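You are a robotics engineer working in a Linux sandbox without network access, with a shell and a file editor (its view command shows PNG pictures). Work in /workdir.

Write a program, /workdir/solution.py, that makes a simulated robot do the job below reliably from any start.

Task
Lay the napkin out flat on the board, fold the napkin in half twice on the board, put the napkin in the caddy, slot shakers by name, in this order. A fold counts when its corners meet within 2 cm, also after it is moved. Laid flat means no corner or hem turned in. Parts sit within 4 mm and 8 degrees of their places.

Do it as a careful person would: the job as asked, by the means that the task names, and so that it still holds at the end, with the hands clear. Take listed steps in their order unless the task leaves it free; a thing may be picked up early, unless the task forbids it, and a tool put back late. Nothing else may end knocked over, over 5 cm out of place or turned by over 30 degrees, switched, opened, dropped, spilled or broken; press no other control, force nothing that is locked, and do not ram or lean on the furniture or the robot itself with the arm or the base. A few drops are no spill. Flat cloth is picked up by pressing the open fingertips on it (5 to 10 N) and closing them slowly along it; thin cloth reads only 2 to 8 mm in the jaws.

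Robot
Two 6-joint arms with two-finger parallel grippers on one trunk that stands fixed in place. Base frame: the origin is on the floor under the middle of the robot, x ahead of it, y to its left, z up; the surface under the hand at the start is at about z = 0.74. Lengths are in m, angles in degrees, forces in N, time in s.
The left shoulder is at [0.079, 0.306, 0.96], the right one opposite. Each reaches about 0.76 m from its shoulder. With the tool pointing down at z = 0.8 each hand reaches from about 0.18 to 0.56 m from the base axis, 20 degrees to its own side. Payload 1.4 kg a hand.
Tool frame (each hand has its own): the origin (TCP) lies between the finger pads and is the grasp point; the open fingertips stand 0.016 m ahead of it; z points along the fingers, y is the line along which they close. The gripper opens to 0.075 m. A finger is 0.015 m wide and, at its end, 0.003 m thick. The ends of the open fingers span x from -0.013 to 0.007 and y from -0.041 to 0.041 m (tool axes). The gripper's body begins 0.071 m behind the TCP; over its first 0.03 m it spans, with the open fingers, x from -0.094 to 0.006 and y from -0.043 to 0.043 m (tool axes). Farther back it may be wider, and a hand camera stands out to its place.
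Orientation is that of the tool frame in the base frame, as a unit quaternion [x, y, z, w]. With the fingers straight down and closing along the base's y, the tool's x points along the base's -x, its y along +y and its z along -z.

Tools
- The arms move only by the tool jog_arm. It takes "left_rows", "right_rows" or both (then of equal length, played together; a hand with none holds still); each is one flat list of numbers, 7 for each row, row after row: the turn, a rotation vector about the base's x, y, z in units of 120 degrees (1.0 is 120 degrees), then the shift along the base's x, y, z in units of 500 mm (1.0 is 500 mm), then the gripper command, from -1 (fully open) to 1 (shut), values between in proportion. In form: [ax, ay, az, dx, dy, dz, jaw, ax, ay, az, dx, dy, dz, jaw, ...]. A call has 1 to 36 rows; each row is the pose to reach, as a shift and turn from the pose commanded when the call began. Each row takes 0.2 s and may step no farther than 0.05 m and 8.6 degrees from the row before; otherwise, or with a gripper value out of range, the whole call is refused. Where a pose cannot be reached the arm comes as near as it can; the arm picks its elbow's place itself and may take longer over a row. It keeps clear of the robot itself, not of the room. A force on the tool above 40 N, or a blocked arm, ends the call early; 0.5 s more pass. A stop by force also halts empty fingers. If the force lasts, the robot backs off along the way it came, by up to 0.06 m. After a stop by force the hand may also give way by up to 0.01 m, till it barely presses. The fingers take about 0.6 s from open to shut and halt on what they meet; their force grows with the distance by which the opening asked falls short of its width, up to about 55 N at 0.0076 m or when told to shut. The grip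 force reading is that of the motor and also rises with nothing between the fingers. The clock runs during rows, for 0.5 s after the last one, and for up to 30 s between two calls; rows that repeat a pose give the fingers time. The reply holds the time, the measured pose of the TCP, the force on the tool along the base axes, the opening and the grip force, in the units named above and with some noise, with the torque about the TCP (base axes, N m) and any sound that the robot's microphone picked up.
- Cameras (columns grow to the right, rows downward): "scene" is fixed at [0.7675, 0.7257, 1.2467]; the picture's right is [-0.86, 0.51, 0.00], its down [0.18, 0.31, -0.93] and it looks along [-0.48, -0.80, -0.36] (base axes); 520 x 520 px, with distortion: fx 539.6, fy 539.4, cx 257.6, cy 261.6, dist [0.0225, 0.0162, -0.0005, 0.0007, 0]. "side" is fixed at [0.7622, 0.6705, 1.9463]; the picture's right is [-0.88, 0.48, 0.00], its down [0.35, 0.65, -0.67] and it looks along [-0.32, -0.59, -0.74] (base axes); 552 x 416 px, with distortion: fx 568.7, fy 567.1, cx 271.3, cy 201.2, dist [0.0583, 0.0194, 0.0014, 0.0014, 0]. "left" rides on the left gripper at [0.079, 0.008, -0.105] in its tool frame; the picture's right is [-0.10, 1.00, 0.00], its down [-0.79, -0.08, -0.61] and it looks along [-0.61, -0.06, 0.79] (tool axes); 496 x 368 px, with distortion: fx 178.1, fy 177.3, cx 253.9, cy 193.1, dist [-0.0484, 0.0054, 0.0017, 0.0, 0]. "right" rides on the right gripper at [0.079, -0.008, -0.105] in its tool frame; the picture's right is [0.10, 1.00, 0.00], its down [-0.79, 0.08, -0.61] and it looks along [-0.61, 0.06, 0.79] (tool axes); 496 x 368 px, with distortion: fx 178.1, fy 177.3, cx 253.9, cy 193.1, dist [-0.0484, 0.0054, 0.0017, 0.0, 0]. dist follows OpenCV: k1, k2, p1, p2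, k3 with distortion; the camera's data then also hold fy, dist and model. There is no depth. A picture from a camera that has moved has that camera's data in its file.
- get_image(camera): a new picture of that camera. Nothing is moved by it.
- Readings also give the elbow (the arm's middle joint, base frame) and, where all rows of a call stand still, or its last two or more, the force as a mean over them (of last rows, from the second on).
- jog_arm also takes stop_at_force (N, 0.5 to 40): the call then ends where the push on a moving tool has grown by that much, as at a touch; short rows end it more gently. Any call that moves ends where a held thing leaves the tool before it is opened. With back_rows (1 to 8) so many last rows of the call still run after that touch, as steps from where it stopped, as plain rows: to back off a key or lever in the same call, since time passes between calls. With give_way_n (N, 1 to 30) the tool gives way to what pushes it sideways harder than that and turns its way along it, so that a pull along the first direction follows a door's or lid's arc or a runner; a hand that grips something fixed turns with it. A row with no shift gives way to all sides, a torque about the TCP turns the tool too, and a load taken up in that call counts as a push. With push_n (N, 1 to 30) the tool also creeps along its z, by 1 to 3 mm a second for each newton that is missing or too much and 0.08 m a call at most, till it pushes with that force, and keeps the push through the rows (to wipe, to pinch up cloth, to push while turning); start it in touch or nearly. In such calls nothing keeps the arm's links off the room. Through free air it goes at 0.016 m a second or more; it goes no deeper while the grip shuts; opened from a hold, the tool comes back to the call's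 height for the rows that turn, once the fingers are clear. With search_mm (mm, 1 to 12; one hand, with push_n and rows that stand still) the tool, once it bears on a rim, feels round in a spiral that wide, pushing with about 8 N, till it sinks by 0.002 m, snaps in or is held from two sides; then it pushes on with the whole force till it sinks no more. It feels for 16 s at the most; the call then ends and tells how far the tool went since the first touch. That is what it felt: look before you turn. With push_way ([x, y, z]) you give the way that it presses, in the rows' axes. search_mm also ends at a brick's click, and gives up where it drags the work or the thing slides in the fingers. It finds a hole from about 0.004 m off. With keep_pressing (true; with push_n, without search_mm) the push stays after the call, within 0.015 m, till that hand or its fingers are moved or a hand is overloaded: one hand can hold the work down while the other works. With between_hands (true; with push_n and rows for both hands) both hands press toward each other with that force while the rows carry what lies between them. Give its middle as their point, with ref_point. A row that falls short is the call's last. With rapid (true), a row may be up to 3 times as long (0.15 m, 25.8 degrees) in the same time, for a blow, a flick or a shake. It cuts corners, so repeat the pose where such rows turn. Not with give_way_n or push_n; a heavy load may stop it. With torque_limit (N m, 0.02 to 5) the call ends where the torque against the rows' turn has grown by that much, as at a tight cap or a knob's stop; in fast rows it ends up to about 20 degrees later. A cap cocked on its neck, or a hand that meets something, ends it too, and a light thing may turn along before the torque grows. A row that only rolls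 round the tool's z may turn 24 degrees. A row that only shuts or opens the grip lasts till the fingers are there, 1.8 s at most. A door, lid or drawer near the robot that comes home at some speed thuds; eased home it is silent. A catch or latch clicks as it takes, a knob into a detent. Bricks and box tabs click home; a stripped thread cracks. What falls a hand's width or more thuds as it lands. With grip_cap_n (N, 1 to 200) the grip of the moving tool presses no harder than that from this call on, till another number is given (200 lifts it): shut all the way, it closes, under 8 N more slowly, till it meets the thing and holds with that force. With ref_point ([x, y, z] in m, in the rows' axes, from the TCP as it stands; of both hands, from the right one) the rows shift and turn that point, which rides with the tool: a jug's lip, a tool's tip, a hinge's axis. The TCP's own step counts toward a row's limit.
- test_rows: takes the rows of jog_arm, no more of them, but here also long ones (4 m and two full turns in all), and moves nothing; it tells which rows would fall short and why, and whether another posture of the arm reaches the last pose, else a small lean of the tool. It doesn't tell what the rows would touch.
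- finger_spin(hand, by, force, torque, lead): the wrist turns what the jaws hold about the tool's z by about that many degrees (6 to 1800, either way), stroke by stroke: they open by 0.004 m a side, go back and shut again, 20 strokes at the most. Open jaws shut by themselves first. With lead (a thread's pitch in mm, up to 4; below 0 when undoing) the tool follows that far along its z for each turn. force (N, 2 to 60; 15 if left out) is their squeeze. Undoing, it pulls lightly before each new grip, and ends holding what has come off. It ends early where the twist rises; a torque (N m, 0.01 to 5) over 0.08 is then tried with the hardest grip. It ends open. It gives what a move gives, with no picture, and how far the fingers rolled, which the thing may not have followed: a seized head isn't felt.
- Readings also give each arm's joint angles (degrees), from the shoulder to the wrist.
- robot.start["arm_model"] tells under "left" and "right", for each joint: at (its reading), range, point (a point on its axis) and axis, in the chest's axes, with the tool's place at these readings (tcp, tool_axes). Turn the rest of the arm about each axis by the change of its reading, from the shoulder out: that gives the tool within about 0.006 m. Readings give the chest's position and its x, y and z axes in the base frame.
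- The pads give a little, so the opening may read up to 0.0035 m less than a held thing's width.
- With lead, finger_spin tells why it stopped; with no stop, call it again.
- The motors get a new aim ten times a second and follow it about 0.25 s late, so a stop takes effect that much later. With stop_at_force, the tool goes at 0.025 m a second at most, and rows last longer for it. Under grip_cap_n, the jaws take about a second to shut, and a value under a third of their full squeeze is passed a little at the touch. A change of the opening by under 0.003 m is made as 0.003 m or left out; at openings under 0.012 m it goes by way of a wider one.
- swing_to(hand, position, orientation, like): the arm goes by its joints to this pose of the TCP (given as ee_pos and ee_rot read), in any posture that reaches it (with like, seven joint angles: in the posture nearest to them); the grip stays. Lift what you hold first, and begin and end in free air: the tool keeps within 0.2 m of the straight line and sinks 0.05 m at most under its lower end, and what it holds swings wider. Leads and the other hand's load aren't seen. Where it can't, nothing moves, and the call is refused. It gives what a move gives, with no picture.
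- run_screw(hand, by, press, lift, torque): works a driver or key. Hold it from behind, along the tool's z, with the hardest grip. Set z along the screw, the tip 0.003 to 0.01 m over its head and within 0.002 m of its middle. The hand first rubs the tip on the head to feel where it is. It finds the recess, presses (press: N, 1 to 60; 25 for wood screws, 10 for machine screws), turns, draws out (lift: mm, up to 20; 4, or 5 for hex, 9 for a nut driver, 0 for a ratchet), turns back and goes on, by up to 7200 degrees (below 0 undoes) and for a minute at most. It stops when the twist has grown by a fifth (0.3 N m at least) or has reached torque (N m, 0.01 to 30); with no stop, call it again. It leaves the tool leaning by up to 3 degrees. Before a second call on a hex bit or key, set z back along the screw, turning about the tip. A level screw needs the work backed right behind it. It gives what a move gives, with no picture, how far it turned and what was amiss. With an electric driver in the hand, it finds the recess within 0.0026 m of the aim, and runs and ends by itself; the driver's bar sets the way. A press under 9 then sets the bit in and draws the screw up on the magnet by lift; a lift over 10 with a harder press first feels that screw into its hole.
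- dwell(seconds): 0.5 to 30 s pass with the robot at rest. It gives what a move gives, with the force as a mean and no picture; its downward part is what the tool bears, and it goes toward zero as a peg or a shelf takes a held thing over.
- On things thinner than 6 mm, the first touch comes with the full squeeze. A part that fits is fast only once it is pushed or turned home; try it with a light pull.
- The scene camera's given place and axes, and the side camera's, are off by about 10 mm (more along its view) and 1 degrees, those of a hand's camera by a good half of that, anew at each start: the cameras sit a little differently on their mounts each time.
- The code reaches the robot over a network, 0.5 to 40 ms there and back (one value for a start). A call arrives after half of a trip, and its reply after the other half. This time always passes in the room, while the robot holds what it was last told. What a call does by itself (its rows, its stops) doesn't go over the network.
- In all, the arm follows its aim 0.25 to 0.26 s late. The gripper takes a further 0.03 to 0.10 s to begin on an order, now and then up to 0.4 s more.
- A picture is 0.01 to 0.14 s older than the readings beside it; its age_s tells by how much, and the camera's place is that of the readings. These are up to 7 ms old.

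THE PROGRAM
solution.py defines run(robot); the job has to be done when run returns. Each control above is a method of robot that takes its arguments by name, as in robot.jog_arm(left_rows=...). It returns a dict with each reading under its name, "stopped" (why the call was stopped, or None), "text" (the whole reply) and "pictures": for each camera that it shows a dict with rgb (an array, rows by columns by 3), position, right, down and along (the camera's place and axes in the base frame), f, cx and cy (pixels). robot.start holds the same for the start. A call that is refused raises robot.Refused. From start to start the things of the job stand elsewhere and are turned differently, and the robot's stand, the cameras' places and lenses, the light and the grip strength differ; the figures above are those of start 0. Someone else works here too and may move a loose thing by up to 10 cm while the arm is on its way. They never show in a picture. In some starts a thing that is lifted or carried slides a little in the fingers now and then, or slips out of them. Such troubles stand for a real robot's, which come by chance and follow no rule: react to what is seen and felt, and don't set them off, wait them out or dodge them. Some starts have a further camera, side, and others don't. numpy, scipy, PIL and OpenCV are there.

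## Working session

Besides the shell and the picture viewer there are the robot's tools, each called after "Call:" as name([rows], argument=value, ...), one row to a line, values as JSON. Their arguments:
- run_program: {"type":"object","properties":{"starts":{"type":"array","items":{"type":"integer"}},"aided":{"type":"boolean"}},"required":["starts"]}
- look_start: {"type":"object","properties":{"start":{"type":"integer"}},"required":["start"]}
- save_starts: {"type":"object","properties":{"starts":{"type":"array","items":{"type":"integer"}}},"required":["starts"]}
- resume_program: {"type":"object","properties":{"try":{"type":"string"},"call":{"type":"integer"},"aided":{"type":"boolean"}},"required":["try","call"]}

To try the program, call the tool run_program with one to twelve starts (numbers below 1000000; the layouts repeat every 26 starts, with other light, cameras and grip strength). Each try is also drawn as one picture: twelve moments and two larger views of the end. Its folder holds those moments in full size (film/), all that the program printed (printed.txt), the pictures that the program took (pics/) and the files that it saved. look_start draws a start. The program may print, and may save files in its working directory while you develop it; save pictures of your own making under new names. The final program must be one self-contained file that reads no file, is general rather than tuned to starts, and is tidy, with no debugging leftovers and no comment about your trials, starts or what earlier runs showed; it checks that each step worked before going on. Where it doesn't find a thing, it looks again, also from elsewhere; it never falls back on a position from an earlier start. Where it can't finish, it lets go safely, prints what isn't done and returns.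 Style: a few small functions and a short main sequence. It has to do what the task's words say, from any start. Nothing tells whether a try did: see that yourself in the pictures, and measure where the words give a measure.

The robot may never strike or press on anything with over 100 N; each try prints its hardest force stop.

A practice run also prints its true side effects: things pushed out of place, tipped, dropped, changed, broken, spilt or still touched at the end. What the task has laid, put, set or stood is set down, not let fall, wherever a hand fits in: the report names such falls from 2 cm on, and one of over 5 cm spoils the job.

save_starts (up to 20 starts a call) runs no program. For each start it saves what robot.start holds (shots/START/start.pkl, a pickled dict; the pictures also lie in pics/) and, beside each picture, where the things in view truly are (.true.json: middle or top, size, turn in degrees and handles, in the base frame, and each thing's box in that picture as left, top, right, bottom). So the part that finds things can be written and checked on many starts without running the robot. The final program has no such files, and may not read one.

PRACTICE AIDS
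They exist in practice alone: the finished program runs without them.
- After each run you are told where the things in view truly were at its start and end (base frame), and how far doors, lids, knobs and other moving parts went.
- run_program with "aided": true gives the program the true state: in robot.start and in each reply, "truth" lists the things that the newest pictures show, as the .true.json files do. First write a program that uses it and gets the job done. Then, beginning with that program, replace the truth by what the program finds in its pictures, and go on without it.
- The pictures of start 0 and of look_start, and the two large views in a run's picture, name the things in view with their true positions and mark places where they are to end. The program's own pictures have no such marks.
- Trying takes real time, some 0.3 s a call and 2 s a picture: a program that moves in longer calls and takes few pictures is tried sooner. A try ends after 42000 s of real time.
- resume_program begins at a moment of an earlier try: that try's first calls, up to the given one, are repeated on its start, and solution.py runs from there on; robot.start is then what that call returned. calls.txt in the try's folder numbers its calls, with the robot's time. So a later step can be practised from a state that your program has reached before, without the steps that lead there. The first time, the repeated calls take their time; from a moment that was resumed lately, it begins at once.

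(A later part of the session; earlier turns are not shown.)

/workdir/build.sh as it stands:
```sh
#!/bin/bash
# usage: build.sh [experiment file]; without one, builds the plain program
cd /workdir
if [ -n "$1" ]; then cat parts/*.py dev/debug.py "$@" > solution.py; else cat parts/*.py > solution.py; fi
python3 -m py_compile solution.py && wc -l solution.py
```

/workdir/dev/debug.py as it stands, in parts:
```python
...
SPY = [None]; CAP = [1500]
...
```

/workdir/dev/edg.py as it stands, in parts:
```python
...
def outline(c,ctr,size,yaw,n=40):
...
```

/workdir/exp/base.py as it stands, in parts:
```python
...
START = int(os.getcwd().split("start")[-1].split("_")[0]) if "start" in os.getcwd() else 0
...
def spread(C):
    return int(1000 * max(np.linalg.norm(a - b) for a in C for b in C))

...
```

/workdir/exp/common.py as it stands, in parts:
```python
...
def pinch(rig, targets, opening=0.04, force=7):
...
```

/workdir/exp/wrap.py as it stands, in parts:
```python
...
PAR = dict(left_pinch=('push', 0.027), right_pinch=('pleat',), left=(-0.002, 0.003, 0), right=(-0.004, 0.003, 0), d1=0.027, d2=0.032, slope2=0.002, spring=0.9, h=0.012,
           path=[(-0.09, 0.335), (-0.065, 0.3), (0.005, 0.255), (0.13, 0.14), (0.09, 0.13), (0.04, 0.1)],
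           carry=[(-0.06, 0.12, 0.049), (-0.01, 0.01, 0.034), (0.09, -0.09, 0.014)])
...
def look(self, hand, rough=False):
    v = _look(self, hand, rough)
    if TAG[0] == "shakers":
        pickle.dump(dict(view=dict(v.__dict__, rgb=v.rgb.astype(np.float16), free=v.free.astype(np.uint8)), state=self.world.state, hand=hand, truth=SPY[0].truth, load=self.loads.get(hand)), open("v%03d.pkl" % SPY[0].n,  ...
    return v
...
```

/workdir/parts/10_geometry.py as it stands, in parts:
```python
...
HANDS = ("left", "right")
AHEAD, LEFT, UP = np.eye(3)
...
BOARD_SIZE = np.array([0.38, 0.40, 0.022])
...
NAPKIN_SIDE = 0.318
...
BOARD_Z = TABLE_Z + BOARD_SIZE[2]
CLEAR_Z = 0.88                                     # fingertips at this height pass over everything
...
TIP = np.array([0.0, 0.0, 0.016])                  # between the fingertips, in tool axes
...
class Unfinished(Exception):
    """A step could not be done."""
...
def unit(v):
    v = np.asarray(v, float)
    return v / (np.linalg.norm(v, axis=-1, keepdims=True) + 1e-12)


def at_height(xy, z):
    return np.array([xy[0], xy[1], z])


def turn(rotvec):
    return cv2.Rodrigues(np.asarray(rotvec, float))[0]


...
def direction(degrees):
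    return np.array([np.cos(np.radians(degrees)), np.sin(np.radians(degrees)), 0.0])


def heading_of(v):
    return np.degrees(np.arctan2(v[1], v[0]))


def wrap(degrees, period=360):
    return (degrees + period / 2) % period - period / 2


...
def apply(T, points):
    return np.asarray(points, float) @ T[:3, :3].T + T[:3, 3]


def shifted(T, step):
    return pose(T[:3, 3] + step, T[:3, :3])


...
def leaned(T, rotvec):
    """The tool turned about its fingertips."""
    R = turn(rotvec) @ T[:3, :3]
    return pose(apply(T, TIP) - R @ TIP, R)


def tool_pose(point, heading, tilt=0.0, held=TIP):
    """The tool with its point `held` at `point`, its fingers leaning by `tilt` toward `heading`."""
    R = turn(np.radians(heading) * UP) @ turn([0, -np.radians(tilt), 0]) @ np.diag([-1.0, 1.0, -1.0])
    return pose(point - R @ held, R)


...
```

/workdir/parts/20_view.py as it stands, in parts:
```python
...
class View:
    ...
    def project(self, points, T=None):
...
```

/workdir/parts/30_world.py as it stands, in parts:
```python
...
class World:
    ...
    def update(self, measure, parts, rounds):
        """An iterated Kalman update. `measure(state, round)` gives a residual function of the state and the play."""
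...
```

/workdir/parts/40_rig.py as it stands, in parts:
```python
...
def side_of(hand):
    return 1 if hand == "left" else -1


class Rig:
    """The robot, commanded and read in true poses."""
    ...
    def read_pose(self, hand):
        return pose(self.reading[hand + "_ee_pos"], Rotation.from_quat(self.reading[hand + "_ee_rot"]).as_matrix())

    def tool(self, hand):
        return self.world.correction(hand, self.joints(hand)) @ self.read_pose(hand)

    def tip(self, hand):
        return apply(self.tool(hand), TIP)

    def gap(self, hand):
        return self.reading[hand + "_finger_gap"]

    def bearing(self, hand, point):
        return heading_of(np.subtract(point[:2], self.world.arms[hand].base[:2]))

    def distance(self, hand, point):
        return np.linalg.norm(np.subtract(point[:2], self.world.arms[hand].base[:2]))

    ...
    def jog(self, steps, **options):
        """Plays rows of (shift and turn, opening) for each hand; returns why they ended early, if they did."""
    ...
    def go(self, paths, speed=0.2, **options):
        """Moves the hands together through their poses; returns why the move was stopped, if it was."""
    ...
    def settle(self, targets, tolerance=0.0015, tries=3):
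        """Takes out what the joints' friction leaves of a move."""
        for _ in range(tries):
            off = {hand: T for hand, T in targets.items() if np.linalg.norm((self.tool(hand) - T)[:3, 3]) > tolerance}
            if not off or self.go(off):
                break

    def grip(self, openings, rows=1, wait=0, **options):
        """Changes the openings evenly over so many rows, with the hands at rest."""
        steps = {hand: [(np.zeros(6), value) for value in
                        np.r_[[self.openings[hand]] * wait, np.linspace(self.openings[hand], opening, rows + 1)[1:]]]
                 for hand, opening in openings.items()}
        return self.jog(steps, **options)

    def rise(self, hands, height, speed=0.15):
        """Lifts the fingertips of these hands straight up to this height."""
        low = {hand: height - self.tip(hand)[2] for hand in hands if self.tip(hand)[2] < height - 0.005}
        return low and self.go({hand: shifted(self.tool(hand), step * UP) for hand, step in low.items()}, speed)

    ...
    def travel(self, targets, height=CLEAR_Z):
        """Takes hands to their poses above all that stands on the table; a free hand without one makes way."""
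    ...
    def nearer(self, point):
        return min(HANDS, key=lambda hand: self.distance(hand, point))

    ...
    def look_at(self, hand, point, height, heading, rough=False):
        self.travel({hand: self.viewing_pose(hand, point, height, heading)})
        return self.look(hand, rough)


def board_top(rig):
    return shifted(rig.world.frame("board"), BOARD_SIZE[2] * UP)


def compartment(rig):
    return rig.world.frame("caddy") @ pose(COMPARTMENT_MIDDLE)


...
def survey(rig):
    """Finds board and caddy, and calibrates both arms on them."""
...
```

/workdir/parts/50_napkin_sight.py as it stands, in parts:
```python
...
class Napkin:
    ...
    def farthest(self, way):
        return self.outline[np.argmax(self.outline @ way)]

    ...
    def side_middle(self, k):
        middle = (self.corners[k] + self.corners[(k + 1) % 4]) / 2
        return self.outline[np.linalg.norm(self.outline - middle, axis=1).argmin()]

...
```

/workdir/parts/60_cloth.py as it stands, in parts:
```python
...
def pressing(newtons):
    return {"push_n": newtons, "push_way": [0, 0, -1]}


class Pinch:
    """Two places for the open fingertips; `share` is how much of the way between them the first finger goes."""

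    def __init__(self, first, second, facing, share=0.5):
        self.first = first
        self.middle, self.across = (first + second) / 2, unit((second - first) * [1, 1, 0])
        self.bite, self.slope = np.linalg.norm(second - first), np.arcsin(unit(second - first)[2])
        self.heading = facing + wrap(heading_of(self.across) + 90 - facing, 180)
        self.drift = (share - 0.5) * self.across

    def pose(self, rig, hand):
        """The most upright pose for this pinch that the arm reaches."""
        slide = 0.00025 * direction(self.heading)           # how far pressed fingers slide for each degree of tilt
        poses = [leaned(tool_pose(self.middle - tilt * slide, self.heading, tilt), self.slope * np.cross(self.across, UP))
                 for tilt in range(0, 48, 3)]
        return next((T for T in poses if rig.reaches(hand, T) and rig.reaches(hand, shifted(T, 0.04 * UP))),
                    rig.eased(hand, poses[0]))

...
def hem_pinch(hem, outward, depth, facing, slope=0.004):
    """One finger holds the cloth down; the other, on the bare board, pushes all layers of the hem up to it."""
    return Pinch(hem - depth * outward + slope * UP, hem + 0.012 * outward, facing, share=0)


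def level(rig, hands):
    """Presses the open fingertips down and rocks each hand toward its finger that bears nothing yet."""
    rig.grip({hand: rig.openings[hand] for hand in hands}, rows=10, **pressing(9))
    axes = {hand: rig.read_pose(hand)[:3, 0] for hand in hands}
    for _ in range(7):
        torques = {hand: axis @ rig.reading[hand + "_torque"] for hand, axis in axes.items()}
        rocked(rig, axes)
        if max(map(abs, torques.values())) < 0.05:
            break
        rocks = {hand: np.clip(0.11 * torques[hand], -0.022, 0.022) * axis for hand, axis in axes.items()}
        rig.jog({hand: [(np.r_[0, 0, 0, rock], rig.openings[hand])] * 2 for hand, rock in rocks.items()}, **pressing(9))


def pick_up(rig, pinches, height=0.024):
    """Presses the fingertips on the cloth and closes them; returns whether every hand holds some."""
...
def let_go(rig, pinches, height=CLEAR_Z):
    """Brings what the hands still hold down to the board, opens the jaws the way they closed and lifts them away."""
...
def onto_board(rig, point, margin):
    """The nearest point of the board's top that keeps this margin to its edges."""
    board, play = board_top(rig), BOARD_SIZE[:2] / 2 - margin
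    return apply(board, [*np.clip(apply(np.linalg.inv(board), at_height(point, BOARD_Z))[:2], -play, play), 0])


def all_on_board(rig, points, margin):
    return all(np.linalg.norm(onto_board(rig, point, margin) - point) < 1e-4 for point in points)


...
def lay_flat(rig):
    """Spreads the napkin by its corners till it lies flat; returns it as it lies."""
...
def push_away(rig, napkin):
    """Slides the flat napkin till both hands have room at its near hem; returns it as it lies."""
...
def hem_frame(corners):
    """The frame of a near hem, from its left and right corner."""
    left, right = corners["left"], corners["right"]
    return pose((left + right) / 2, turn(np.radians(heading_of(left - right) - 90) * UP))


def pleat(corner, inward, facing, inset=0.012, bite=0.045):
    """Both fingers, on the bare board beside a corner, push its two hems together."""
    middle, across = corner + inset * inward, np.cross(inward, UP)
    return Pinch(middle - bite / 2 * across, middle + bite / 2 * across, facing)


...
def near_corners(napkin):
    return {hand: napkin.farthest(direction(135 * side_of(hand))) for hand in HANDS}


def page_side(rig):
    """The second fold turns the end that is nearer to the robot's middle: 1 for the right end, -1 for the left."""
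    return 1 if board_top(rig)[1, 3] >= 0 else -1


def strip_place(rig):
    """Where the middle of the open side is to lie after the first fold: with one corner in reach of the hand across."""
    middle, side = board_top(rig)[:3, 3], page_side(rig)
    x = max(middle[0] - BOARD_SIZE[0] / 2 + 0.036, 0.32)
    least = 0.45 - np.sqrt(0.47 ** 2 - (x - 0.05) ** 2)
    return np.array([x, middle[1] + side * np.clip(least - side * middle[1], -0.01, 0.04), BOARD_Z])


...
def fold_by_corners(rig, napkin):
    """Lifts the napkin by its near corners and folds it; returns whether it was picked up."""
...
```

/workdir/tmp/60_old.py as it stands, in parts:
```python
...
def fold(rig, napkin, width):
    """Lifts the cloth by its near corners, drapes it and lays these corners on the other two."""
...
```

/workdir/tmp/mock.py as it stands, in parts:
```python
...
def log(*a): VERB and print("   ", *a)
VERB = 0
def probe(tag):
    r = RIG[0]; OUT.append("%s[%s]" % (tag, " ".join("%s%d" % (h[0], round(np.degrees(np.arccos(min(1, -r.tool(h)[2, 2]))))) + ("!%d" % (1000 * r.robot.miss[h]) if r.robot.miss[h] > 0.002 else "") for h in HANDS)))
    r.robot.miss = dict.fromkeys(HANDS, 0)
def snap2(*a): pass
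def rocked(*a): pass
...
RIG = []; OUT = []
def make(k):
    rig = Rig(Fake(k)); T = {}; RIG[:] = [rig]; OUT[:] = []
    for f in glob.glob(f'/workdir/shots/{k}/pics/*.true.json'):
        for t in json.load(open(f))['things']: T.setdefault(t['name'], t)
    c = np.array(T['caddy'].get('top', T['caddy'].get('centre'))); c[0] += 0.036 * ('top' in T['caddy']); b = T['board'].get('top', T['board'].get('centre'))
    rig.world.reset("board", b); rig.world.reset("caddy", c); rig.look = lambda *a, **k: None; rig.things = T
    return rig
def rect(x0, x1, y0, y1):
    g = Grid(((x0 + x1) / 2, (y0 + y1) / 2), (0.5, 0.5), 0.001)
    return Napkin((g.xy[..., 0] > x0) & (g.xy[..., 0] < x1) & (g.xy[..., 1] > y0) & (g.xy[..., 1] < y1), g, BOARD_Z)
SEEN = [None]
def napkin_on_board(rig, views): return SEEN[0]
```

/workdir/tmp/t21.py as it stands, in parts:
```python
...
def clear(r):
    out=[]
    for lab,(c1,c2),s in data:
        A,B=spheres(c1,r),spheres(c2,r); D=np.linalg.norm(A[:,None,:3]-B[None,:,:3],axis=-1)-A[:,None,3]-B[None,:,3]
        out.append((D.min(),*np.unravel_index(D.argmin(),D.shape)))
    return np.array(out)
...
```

View /workdir/tmp/m.png

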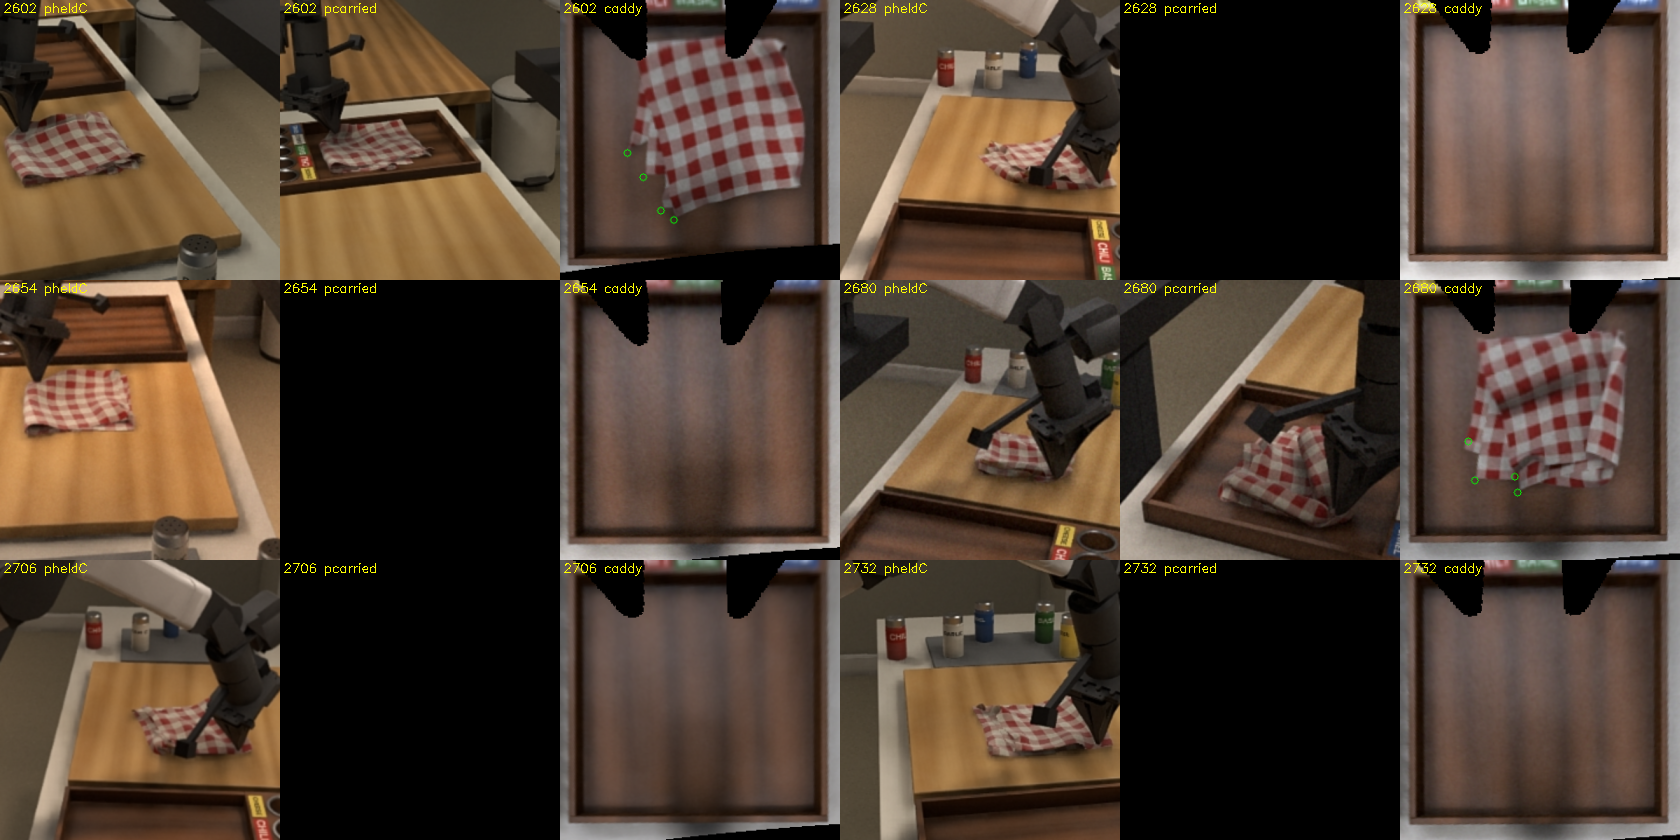

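```bash
cd /workdir && python3 - <<'E'
import re
p='parts/60_cloth.py'; s=open(p).read()
s=s.replace('''    def __init__(self, first, second, facing, share=0.5):
        self.first = first
''','''    def __init__(self, first, second, facing, share=0.5):
        self.first, self.tilt = first, 0
''')
s=s.replace('''        poses = [leaned(tool_pose(self.middle - tilt * slide, self.heading, tilt), self.slope * np.cross(self.across, UP))
                 for tilt in range(0, 48, 3)]''','''        poses = [leaned(tool_pose(self.middle - more * slide, self.heading, self.tilt + more), self.slope * np.cross(self.across, UP))
                 for more in range(0, 48 - self.tilt, 3)]''')
s=s.replace('''    axes = {hand: rig.read_pose(hand)[:3, 0] for hand in hands}
    for _ in range(7):
        torques = {hand: axis @ rig.reading[hand + "_torque"] for hand, axis in axes.items()}
        rocked(rig, axes)
        if max(map(abs, torques.values())) < 0.05:
            break
        rocks = {hand: np.clip(0.11 * torques[hand], -0.022, 0.022) * axis for hand, axis in axes.items()}
        rig.jog({hand: [(np.r_[0, 0, 0, rock], rig.openings[hand])] * 2 for hand, rock in rocks.items()}, **pressing(9))
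''','''    axes = {hand: rig.read_pose(hand)[:3, 0] for hand in hands}
    gains, before = np.ones(len(axes)), 0
    for _ in range(7):
        torques = np.array([axis @ rig.reading[hand + "_torque"] for hand, axis in axes.items()])
        rocked(rig, axes)
        if np.abs(torques).max() < 0.05:
            break
        gains, before = np.where(torques * before < 0, 0.6, 1) * gains, torques
        rocks = gains * np.clip(0.11 * torques, -0.022, 0.022)
        rig.jog({hand: [(np.r_[0, 0, 0, rock * axes[hand]], rig.openings[hand])] * 2 for hand, rock in zip(axes, rocks)}, **pressing(9))
''')
s=s.replace('''    """Where the middle of the open side is to lie after the first fold: with one corner in reach of the hand across."""
    middle, side = board_top(rig)[:3, 3], page_side(rig)
    x = max(middle[0] - BOARD_SIZE[0] / 2 + 0.036, 0.32)
    least = 0.45 - np.sqrt(0.47 ** 2 - (x - 0.05) ** 2)
    return np.array([x, middle[1] + side * np.clip(least - side * middle[1], -0.01, 0.04), BOARD_Z])
''','''    """Where the middle of the open side is to lie after the first fold."""
    middle = board_top(rig)[:3, 3]
    return np.array([max(middle[0] - BOARD_SIZE[0] / 2 + 0.036, 0.32), middle[1] - 0.005, BOARD_Z])
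''')
open(p,'w').write(s)
E
cat > exp/p17.py <<'E'
def turned_about(T, point, angle):
    R = turn(np.radians(angle) * UP)
    return pose(point - R @ point, R) @ T
def swivel(rig, cloth, size, axis, angle, goal):
    """Presses two fingertips on the cloth, turns it by angle and slides its middle to goal."""
    middles, shares = [], np.linspace(0, 1, 4 + int(abs(angle) / 6))
    for t in shares:
        half = np.abs(turn(np.radians(axis + t * angle) * UP)[:2, :2]) @ size / 2
        m = onto_board(rig, cloth.middle + t * (goal - cloth.middle), half + 0.012); m[0] = max(m[0], 0.255 + half[0])
        middles.append(m)
    def points(off): return [cloth.middle + off * direction(axis)] + [m + off * direction(axis + t * angle) for m, t in zip(middles, shares)]
    hand, off = min(((hand, off) for hand in HANDS for off in (0, -0.025, -0.05, 0.025)), key=lambda c: max(0.46, *(rig.distance(c[0], p) for p in points(c[1]))) + 0.2 * abs(c[1]))
    P = points(off); heading = rig.bearing(hand, P[len(P) // 2]) - angle / 2
    log("swivel", hand, off, round(angle), "far %.2f" % max(rig.distance(hand, p) for p in P))
    rig.openings[hand] = 0.055
    above = {hand: tool_pose(P[0] + 0.02 * UP, heading)}
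    if rig.travel(above): return
    rig.settle(above, 0.002); level(rig, [hand])
    T, at = rig.tool(hand), rig.tip(hand)
    rig.go({hand: [shifted(turned_about(T, at, t * angle), p - P[0]) for p, t in zip(P[1:], shares)]}, 0.06, **pressing(5))
    rig.rise([hand], BOARD_Z + 0.04, 0.08)
def turn_strip(rig, strip):
    goal = onto_board(rig, np.array([0.42, 0, BOARD_Z]), np.array([0.185, 0.105]))
    axis = strip.axis % 180
    for _ in range(3):
        swivel(rig, strip, np.array([NAPKIN_SIDE, NAPKIN_SIDE / 2]), axis, -axis, goal)
        strip = see_napkin(rig); result(rig, "turned"); axis = wrap(strip.axis, 180); log("axis", round(axis))
        if abs(axis) < 12 and all_on_board(rig, strip.corners[1:3], 0.014) and strip.corners[1:3, 0].min() > 0.24: break
    return strip
def grip_on(rig, hand, pinch, corner, hem):
    inset = (pinch.middle + pinch.drift * pinch.bite - corner) @ hem[:3, :3] * [1, 1, 0]
    R = hem[:3, :3].T @ rig.tool(hand)[:3, :3]
    return pose(inset - R @ TIP, R)
def on_outline(n, p): return n.outline[np.linalg.norm(n.outline - p, axis=1).argmin()]
def take_end(rig, strip, V):
    for attempt in range(2):
        corners = dict(left=strip.corners[1], right=strip.corners[2]); yaw = wrap(strip.axis, 180); R = turn(np.radians(yaw) * UP)
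        if V.get("hem"):
            pinches = {hand: hem_pinch(on_outline(strip, corners[hand] - side_of(hand) * 0.02 * R[:, 1]), -R[:, 0], V["hem"], -90 * side_of(hand), 0.002) for hand in HANDS}
            for p in pinches.values(): p.tilt = 27
            ok = pick_up(rig, pinches, 0.014)
        else:
            pa = pleat(corners["left"], direction(yaw - 45), -45, *V.get("A", (0.02, 0.064)))
            pe = hem_pinch(corners["right"], -direction(yaw + 45), 0.032, -45, 0.002)
            pinches = dict(left=pa, right=pe)
            ok = pick_up(rig, dict(left=pa), 0.014) and 0.0018 <= rig.gap("left") < 0.005; probe("heldA")
            if ok:
                rig.go(dict(left=leaned(tool_pose(at_height(pa.middle, BOARD_Z + 0.01), pa.heading), np.cross(direction(-100), UP) * np.radians(30))), 0.1)
                rig.openings["right"] = pe.bite; rig.travel(dict(right=shifted(pe.pose(rig, "right"), 0.07 * UP)))
                seen = napkin_on_board(rig, [rig.look("right")])
                E = seen.farthest(-direction(yaw + 45)) if seen else corners["right"]; log("E moved", ((E - corners["right"]) * 1000).round())
                if np.linalg.norm(E - corners["right"]) < 0.045:
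                    corners["right"] = E; pe = pinches["right"] = hem_pinch(E, -direction(yaw + 45), 0.032, -45, 0.002)
                ok = pick_up(rig, dict(right=pe), 0.012)
        probe("heldE")
        if ok:
            hem = pose(hem_frame(corners)[:3, 3], R)
            return pinches, {hand: grip_on(rig, hand, pinch, corners[hand], hem) for hand, pinch in pinches.items()}, hem
        let_go(rig, pinches); TAG[0] = "strip"; strip = see_napkin(rig); result(rig, "again"); TAG[0] = "fold2"
    raise Unfinished("end not taken")
def open_corner(n, opened):
    yaw = opened + wrap(n.yaw + 45 - opened, 90)
    near = n.outline[np.linalg.norm(n.outline - n.farthest(direction(yaw)), axis=1) < 0.08]
    normals = [direction(yaw + a) for a in (45, -45)]
    return at_height(sum((near @ v).max() * v for v in normals), BOARD_Z), normals
def hands_at(rig, grips, sep, frames, speed=0.1):
    stop = rig.go({hand: [f @ shifted(T, side_of(hand) * sep / 2 * LEFT) for f in frames] for hand, T in grips.items()}, speed)
    if stop: log("stop", stop)
def drape2(rig, pinches, grips, hem, V):
    sep = V.get("width", 0.162)
    place = pose(onto_board(rig, np.array([0.41, 0, BOARD_Z]), 0.145) - 0.055 * AHEAD)
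    up = {hand: leaned(T, np.radians(-12) * LEFT) for hand, T in grips.items()}
    low, top = hem @ pose([0.03, 0, 0.15]), place @ pose([-0.09, 0, 0.335])
    hands_at(rig, up, sep - 0.004, [low, top]); probe("top2")
    for k in range(V.get("lands", 2)):
        if k: hands_at(rig, up, sep, [place @ pose([0.01, 0, 0.26]), top], 0.15)
        rig.grip({h: 0.0 for h in HANDS}, rows=2); C = truth_now(rig); hang = C[2] - C[1]
        hands_at(rig, up, sep, [place @ pose(p) for p in [(-0.065, 0, 0.3), (0.005, 0, 0.255), (0.07, 0, 0.195), (0.13, 0, 0.14)]], 0.12)
        C = truth_now(rig); log("LAND", ((C[2] - C[1]) * 1000).round().astype(int).tolist(), "hang", (hang * 1000).round().astype(int).tolist(), "sep", int(1000 * np.linalg.norm(rig.tip("left") - rig.tip("right"))))
    hands_at(rig, grips, sep, [place @ pose([0.09, 0, 0.115])])
    for steps in ([(0.06, 0.095), (0.03, 0.07)], [(0.012, 0.035), (0, 0.014)]):
        seen = napkin_on_board(rig, [rig.look(hand) for hand in HANDS])
        hem = hem_frame(near_corners(seen))[:3, :3]; corner = open_corner(seen, 135)[0]
        frames = [pose(corner, hem) @ pose([x + 0.002, -(sep / 2 + 0.004), z]) for x, z in steps]
        hands_at(rig, grips, sep, frames, 0.06)
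    rig.settle({hand: frames[-1] @ shifted(T, side_of(hand) * sep / 2 * LEFT) for hand, T in grips.items()}); probe("placed2")
    let_go(rig, pinches)
    return 135
def flip2(rig, pinches, grips, hem, V):
    d = V.get("hem", 0.02); R = 0.148 - d; sep = 0.156
    grips = {hand: shifted(T, -apply(T, TIP)[0] * AHEAD) for hand, T in grips.items()}
    def turned(t):
        return {hand: leaned(turned_about(T, apply(T, TIP), t * V.get("yaw", (0, 0))[hand == "right"]), np.radians(t * V.get("pitch", 0)) * LEFT) for hand, T in grips.items()}
    hands_at(rig, grips, sep, [hem @ pose([d + x, 0, z]) for x, z in ((0.005, 0.04), (0.02, 0.09), (0.03, R + 0.004), (0.045, R))], 0.08); probe("top2")
    z = V.get("z", 0.016); short = V.get("short", 0.008)
    for angles in ((68, 52), (38, 24, np.degrees(np.arcsin(z / R)))):
        seen = napkin_on_board(rig, [rig.look(hand) for hand in HANDS])
        far = {hand: seen.farthest(direction(45 * side_of(hand))) for hand in HANDS}
        end = hem_frame(far); end = pose(open_corner(seen, 45)[0], end[:3, :3]) @ pose([0, -sep / 2, 0]); log("end", ((end - board_top(rig))[:2, 3] * 1000).round(), round(heading_of(end[:3, 0])))
        for a in angles:
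            if R * np.sin(np.radians(a)) < z - 0.001: continue
            f = end @ pose([-d - short - R + R * np.cos(np.radians(a)), 0, R * np.sin(np.radians(a))])
            hands_at(rig, turned(min((90 - a) / 60, 1)), sep, [f], 0.08)
        probe("mid2" if angles[0] == 68 else "low2")
    snap2("low2", "left")
    way = end[:3, 0]; kind = V.get("brush", "loose"); drop = (z - V.get("zb", 0.011)) * UP
    rows = dict(loose=[(0, 0, 0.013), (0, 0, 0.013)] + [(x, min(x / 0.03, 1), 0.013) for x in np.arange(0.01, 0.081, 0.01)],
                wide=[(o / 2, 0, o) for o in (0.013, 0.03, 0.05, 0.05)] + [(0.025 + x, 1, 0.05) for x in np.arange(0, 0.081, 0.01)],
                run=[(x, min(x / 0.07, 1), min(0.013 + x, 0.05)) for x in np.arange(0.0, 0.121, 0.015)])[kind]
    rig.jog({hand: [(np.r_[x * way - t * drop, 0, 0, 0], o) for x, t, o in rows] for hand in HANDS}); probe("brushed")
    rig.go({hand: shifted(rig.tool(hand), 0.01 * way + 0.04 * UP) for hand in HANDS}, 0.1); rig.busy.clear()
    return 45
def close_up(rig, point, tag):
    hand = rig.nearer(point); v = rig.look_at(hand, point, 0.85, 0); u = v.project(point).astype(int)
    a = np.pad(np.clip(v.rgb, 0, 255).astype(np.uint8), ((90, 90), (90, 90), (0, 0)))[u[1]:u[1] + 180, u[0]:u[0] + 180]
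    if a.size: cv2.imwrite("s%03d_%s.png" % (SPY[0].n, tag), cv2.resize(a, (440, 440), interpolation=cv2.INTER_CUBIC)[..., ::-1])
def sweep(rig, n, opened):
    corner, normals = open_corner(n, opened); hand = rig.nearer(corner); rig.openings[hand] = 0.0
    P = [corner + [x, -0.035, z] for x, z in ((-0.1, 0.03), (-0.09, 0.011), (0.0, 0.01), (0.04, 0.012))]
    rig.travel({hand: tool_pose(P[0], 0)}); rig.go({hand: [tool_pose(p, 0) for p in P[1:]]}, 0.07); rig.rise([hand], BOARD_Z + 0.05)
def iron(rig, n, opened, way, inset):
    corner, normals = open_corner(n, opened); out = unit(sum(normals)); hand = rig.nearer(corner)
    p = corner - inset * out; q = Pinch(p - 0.02 * direction(heading_of(out) + way), p + 0.02 * direction(heading_of(out) + way), rig.bearing(hand, p))
    rig.openings[hand] = 0.0; T = shifted(q.pose(rig, hand), 0.03 * UP)
    rig.travel({hand: T}); rig.go({hand: shifted(T, -0.012 * UP)}); rig.settle({hand: shifted(T, -0.012 * UP)}); rig.grip({hand: 0.0}, rows=10, **pressing(4))
    rig.jog({hand: q.rows(np.r_[0, np.linspace(0.013, 0.05, 8), 0.05])}, **pressing(4)); rig.rise([hand], BOARD_Z + 0.05, 0.08)
def carry(rig, n, opened, V):
    hand = "right"; inside = compartment(rig)
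    goal = onto_board(rig, np.array([0.36, inside[1, 3], BOARD_Z]), 0.105); goal[0] = max(goal[0], onto_board(rig, inside[:3, 3], 0.105)[0] - 0.03)
    swivel(rig, n, np.array([0.16, 0.16]), n.yaw, -n.yaw, goal); TAG[0] = "slid"; n = see_napkin(rig); result(rig, "slid")
    kind = V.get("carry", "side")
    if kind == "side": pinch = hem_pinch(n.side_middle(2), direction(n.yaw - 90), V.get("dc", 0.04), 0, 0.002)
    elif kind == "top": pinch = Pinch(n.side_middle(2) + 0.012 * direction(n.yaw + 90), n.side_middle(2) + 0.07 * direction(n.yaw + 90), 0)
    else:
        c = n.farthest(direction(opened + 180)); pinch = pleat(c, unit(n.middle - c), rig.bearing(hand, c), 0.022, 0.066)
    if pick_up(rig, {hand: pinch}, 0.022):
        probe("heldC"); T = rig.tool(hand); back = n.middle - pinch.middle - pinch.drift * pinch.bite
        end = inside[:3, 3] - back - 0.02 * LEFT; tip = rig.tip(hand); rim = apply(inside, [0, 0.1, 0])
        P = [at_height(tip, 0.788), np.array([end[0], rim[1], 0.79]), np.array([end[0], rim[1] - 0.1, 0.785]), at_height(end, 0.762)]
        rig.go({hand: [shifted(T, p - tip) for p in P]}, 0.07); probe("carried")
    rig.jog({hand: pinch.rows(np.r_[0, np.linspace(0.013, 0.04, 4), 0.04])}); rig.rise([hand], CLEAR_Z, 0.1); rig.busy.clear()
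    v = rig.look_at(hand, inside[:3, 3], 0.97, 0); note(rig, "caddy", [v], None, inside[:3, 3])

VARIANTS = {2758: dict(hem=0.027, brush="loose", carry="side"), 2784: dict(hem=0.027, brush="wide", carry="top"), 2810: dict(hem=0.027, brush="run", z=0.06, carry="pleat"),
            2836: dict(brush="loose", carry="side"), 2862: dict(drape=1, carry="top"), 2197: dict(drape=1, carry="side"),
            2223: dict(hem=0.022, brush="loose", pitch=20, carry="pleat"), 2170: dict(drape=1, hem=0.027, carry="pleat"), 2196: dict(brush="wide", yaw=(-40, -40), carry="top"),
            2035: dict(hem=0.027, brush="wide", z=0.035, carry="side"), 2061: dict(drape=1, hem=0.027, carry="side"), 2087: dict(brush="run", z=0.04, yaw=(-40, -40), carry="pleat")}
def experiment(robot):
    V = VARIANTS[START]; log("V", V); CAP[0] = 200
    PAR.update(dict(left=(0.006, 0.018, 0), right=(0.001, 0.004, 0)) if V.get("drape") else dict(left=(0.002, 0.016, 0), right=(-0.005, 0.005, 0)))
    rig = Rig(robot); survey(rig); RIG[:] = [rig]
    n = lay_flat(rig); log("FLAT"); CAP[0] = 480
    while not fold_by_corners(rig, push_away(rig, n)): n = lay_flat(rig)
    TAG[0] = "strip"; n = see_napkin(rig); result(rig, "strip")
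    TAG[0] = "turned"; n = turn_strip(rig, n)
    TAG[0] = "fold2"; opened = (drape2 if V.get("drape") else flip2)(rig, *take_end(rig, n, V), V)
    TAG[0] = "square"; n = see_napkin(rig); result(rig, "square"); close_up(rig, open_corner(n, opened)[0], "near1")
    C = truth_now(rig); TAG[0] = "fixed"
    if V.get("drape"): iron(rig, n, opened, 0, 0.032)
    elif C[[0, 3], 0].mean() < C[[1, 2], 0].mean() - 0.012: sweep(rig, n, opened)
    else: iron(rig, n, opened, 0, 0.032)
    n = see_napkin(rig); result(rig, "fixed"); close_up(rig, open_corner(n, opened)[0], "near2")
    if spread(truth("napkin", "own_corners")) < 70: carry(rig, n, opened, V); result(rig, "caddy")
E
cat > tmp/mk17.py <<'E'
exec(open('/workdir/tmp/mock.py').read())
exec(open('/workdir/exp/p17.py').read())
def truth(*a): return np.zeros((4,3))
def truth_now(*a): return np.zeros((4,3))
def note(*a): pass
def result(*a): pass
def see_napkin(rig): return SEEN[0]
_l=level
def level(rig,hands):
    for h in hands: rig.robot.r[h+"_torque"]=np.zeros(3)
    _l(rig,hands)
TAG=[0]; VERB=int(os.environ.get("VERB",0))
for k in map(int, sys.argv[2:]):
    rig = make(k); V = eval("dict(%s)" % sys.argv[1]); B = board_top(rig)[:3, 3]
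    p = strip_place(rig); strip = rect(p[0], p[0] + 0.15, p[1] - 0.158, p[1] + 0.158)
    g = onto_board(rig, np.array([0.42, 0, BOARD_Z]), np.array([0.185, 0.105])); g[0]=max(g[0],0.414)
    SEEN[0] = rect(g[0]-0.158,g[0]+0.158,g[1]-0.078,g[1]+0.078)
    strip = turn_strip(rig, strip); probe("turned"); held = take_end(rig, strip, V)
    c = onto_board(rig, np.array([0.41, 0, BOARD_Z]), 0.145) if V.get("drape") else g - [0.05,0,0]
    SEEN[0]=rect(c[0]-0.078,c[0]+0.078,c[1]-0.078,c[1]+0.078)
    o=(drape2 if V.get("drape") else flip2)(rig,*held,V); iron(rig,SEEN[0],o,0,0.03); probe("iron"); n=SEEN[0]
    c = onto_board(rig, np.array([0.36, -2, BOARD_Z]), 0.105); SEEN[0]=rect(c[0]-0.078,c[0]+0.078,c[1]-0.078,c[1]+0.078)
    carry(rig, n, o, V); print(k, B[:2], "%.0fs" % rig.robot.t, *OUT)
E
python3 tmp/mk17.py 'hem=0.027,pitch=20' 2 13 12 7 5 23 1; python3 tmp/mk17.py 'drape=1,carry="pleat"' 2 13 12 7 5 23 1;  VERB=1 python3 tmp/mk17.py 'yaw=(-40,-40),carry="top"' 2 13 12 7 5 | cut -c1-220
```

```text
2 [0.515 0.082] 79s turned[l6 r0] heldE[l27 r27] top2[l27 r27] mid2[l29 r29] low2[l32 r32] brushed[l32!249 r32!249] iron[l12 r0] heldC[l0 r2] carried[l0 r2]
13 [ 0.44 -0.26] 79s turned[l0 r0] heldE[l27 r27] top2[l27 r27] mid2[l29 r29] low2[l34 r32] brushed[l34!288 r32] iron[l0 r0] heldC[l0 r2] carried[l0 r5]
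12 [ 0.509 -0.205] 81s turned[l0 r0] heldE[l27 r27] top2[l27 r27] mid2[l30 r29] low2[l37 r32] brushed[l37!301 r32!205] iron[l0 r9] heldC[l0 r2] carried[l0 r8]
7 [ 0.409 -0.005] 80s turned[l0 r0] heldE[l27 r27] top2[l27 r27] mid2[l29 r29] low2[l32 r32] brushed[l32 r32!2] iron[l0 r0] heldC[l0 r2] carried[l0 r2]
5 [0.359 0.344] 81s turned[l0 r0] heldE[l27 r27] top2[l27 r27] mid2[l30 r35] low2[l34 r40] brushed[l34!49 r40!338] iron[l0 r0] heldC[l0 r30!93] carried[l0 r30]
23 [ 0.346 -0.262] 80s turned[l0 r0] heldE[l27 r27] top2[l27 r27] mid2[l29 r29] low2[l33 r32] brushed[l33!269 r32] iron[l0 r0] heldC[l0 r2] carried[l0 r2]
1 [ 0.502 -0.015] 81s turned[l0 r3] heldE[l27 r27] top2[l27 r27] mid2[l29 r29] low2[l32 r32] brushed[l32!238 r32!238] iron[l9 r0] heldC[l0 r2] carried[l0 r2]
2 [0.515 0.082] 106s turned[l6 r0] heldA[l0 r0] heldE[l30 r3] top2[l32 r25] placed2[l30 r3] iron[l0 r0] heldC[l0 r0] carried[l0 r0]
13 [ 0.44 -0.26] 107s turned[l0 r0] heldA[l0 r0] heldE[l30 r3] top2[l39 r26] placed2[l30 r3] iron[l0 r0] heldC[l0 r0] carried[l0 r21]
12 [ 0.509 -0.205] 107s turned[l0 r0] heldA[l0 r0] heldE[l30 r3] top2[l38 r23] placed2[l30 r3] iron[l0 r0] heldC[l0 r0] carried[l0 r21]
7 [ 0.409 -0.005] 108s turned[l0 r0] heldA[l0 r0] heldE[l30 r3] top2[l30 r22] placed2[l30 r3] iron[l0 r0] heldC[l0 r0] carried[l0 r0]
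5 [0.359 0.344] 115s turned[l0 r0] heldA[l0 r0] heldE[l30 r3] top2[l49 r42] placed2[l30 r18] iron[l0 r0] heldC[l0 r21] carried[l0 r21]
23 [ 0.346 -0.262] 108s turned[l0 r0] heldA[l0 r0] heldE[l30 r3] top2[l39 r26] placed2[l30 r3] iron[l0 r0] heldC[l0 r0] carried[l0 r6]
1 [ 0.502 -0.015] 108s turned[l0 r3] heldA[l0 r0] heldE[l30 r3] top2[l30 r22] placed2[l30 r3] iron[l0 r0] heldC[l0 r0] carried[l0 r0]
    swivel left -0.05 -90 far 0.50
    axis 0
    E moved [0. 0. 0.]
    end [ 22. -83.] 0
    end [ 22. -83.] 0
    swivel right -0.05 0 far 0.46
2 [0.515 0.082] 91s turned[l6 r0] heldA[l0 r0] heldE[l30 r3] top2[l30 r3] mid2[l30 r3] low2[l28 r3] brushed[l28!249 r3!185] iron[l12 r0] heldC[l0 r0] carried[l0 r0]
    swivel right 0 -90 far 0.40
    axis 0
    E moved [0. 0. 0.]
    end [22. 94.] 0
    end [22. 94.] 0
    swivel right 0 0 far 0.35
13 [ 0.44 -0.26] 94s turned[l0 r0] heldA[l0 r0] heldE[l30 r3] top2[l30 r3] mid2[l34 r3] low2[l34 r3] brushed[l34!289 r3] iron[l0 r0] heldC[l0 r0] carried[l0 r6]
    swivel right -0.025 -90 far 0.46
    axis 0
    E moved [0. 0. 0.]
    end [22. 94.] 0
    end [22. 94.] 0
    swivel right 0 0 far 0.44
12 [ 0.509 -0.205] 96s turned[l0 r0] heldA[l0 r0] heldE[l30 r3] top2[l30 r3] mid2[l35 r3] low2[l35 r3] brushed[l35!301 r3] iron[l0 r9] heldC[l0 r0] carried[l0 r6]
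    swivel right -0.025 -90 far 0.45
    axis 0
    E moved [0. 0. 0.]
    end [32.  4.] 0
    end [32.  4.] 0
    swivel right 0 0 far 0.43
7 [ 0.409 -0.005] 94s turned[l0 r0] heldA[l0 r0] heldE[l30 r3] top2[l30 r3] mid2[l30 r3] low2[l30 r3] brushed[l30!145 r3] iron[l0 r0] heldC[l0 r0] carried[l0 r0]
    swivel left 0 -90 far 0.37
    axis 0
    E moved [0. 0. 0.]
    end [ 82. -96.] 0
    end [ 82. -96.] 0
    swivel left 0 0 far 0.31
5 [0.359 0.344] 96s turned[l0 r0] heldA[l0 r0] heldE[l30 r3] top2[l30 r15] mid2[l30 r3!154] low2[l30 r3!200] brushed[l30!57 r3!325] iron[l0 r0!341] heldC[l0 r24] carried[l0 r24]
```

```bash
cd /workdir && python3 - <<'E'
p='exp/p17.py'; s=open(p).read()
a=s.index('    rows = dict(loose='); b=s.index('    rig.go({hand: shifted(rig.tool(hand), 0.01 * way')
s=s[:a]+'''    opening, steps, speed = dict(loose=(0.013, [(0.03, 1), (0.08, 1)], 0.05), wide=(0.05, [(0.025, 0), (0.026, 1), (0.1, 1)], 0.05), run=(0.045, [(0.07, 1), (0.115, 1)], 0.09))[kind]
    if kind == "loose": rig.grip(dict.fromkeys(HANDS, opening), rows=1)
    rig.openings.update(dict.fromkeys(HANDS, opening))
    stop = rig.go({hand: [f @ shifted(T, [x, side_of(hand) * sep / 2, 0] - t * drop) for x, t in steps] for hand, T in turned(1).items()}, speed); probe("brushed"); log("brush stop", stop)
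'''+s[b:]
open(p,'w').write(s)
E
python3 tmp/mk17.py 'hem=0.027,pitch=20' 2 13 12 7;  python3 tmp/mk17.py 'brush="run",z=0.04,yaw=(-40,-40),carry="top"' 2 13 12 7; ./build.sh exp/base.py exp/wrap.py exp/p17.py
```

```text
2 [0.515 0.082] 79s turned[l6 r0] heldE[l27 r27] top2[l27 r27] mid2[l29 r29] low2[l32 r32] brushed[l37 r37] iron[l12 r0] heldC[l0 r2] carried[l0 r2]
13 [ 0.44 -0.26] 80s turned[l0 r0] heldE[l27 r27] top2[l27 r27] mid2[l29 r29] low2[l34 r32] brushed[l41 r31] iron[l0 r0] heldC[l0 r2] carried[l0 r5]
12 [ 0.509 -0.205] 81s turned[l0 r0] heldE[l27 r27] top2[l27 r27] mid2[l30 r29] low2[l37 r32] brushed[l44 r31] iron[l0 r9] heldC[l0 r2] carried[l0 r8]
7 [ 0.409 -0.005] 80s turned[l0 r0] heldE[l27 r27] top2[l27 r27] mid2[l29 r29] low2[l32 r32] brushed[l32 r32] iron[l0 r0] heldC[l0 r2] carried[l0 r2]
2 [0.515 0.082] 90s turned[l6 r0] heldA[l0 r0] heldE[l30 r3] top2[l30 r3] mid2[l30 r3] low2[l28 r3] brushed[l35 r17] iron[l12 r0] heldC[l0 r0] carried[l0 r0]
13 [ 0.44 -0.26] 93s turned[l0 r0] heldA[l0 r0] heldE[l30 r3] top2[l30 r3] mid2[l34 r3] low2[l34 r3] brushed[l43 r3] iron[l0 r0] heldC[l0 r0] carried[l0 r6]
12 [ 0.509 -0.205] 95s turned[l0 r0] heldA[l0 r0] heldE[l30 r3] top2[l30 r3] mid2[l35 r3] low2[l35 r3] brushed[l46 r12] iron[l0 r9] heldC[l0 r0] carried[l0 r6]
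7 [ 0.409 -0.005] 94s turned[l0 r0] heldA[l0 r0] heldE[l30 r3] top2[l30 r3] mid2[l30 r3] low2[l30 r5] brushed[l29 r3] iron[l0 r0] heldC[l0 r0] carried[l0 r0]
1690 solution.py
```

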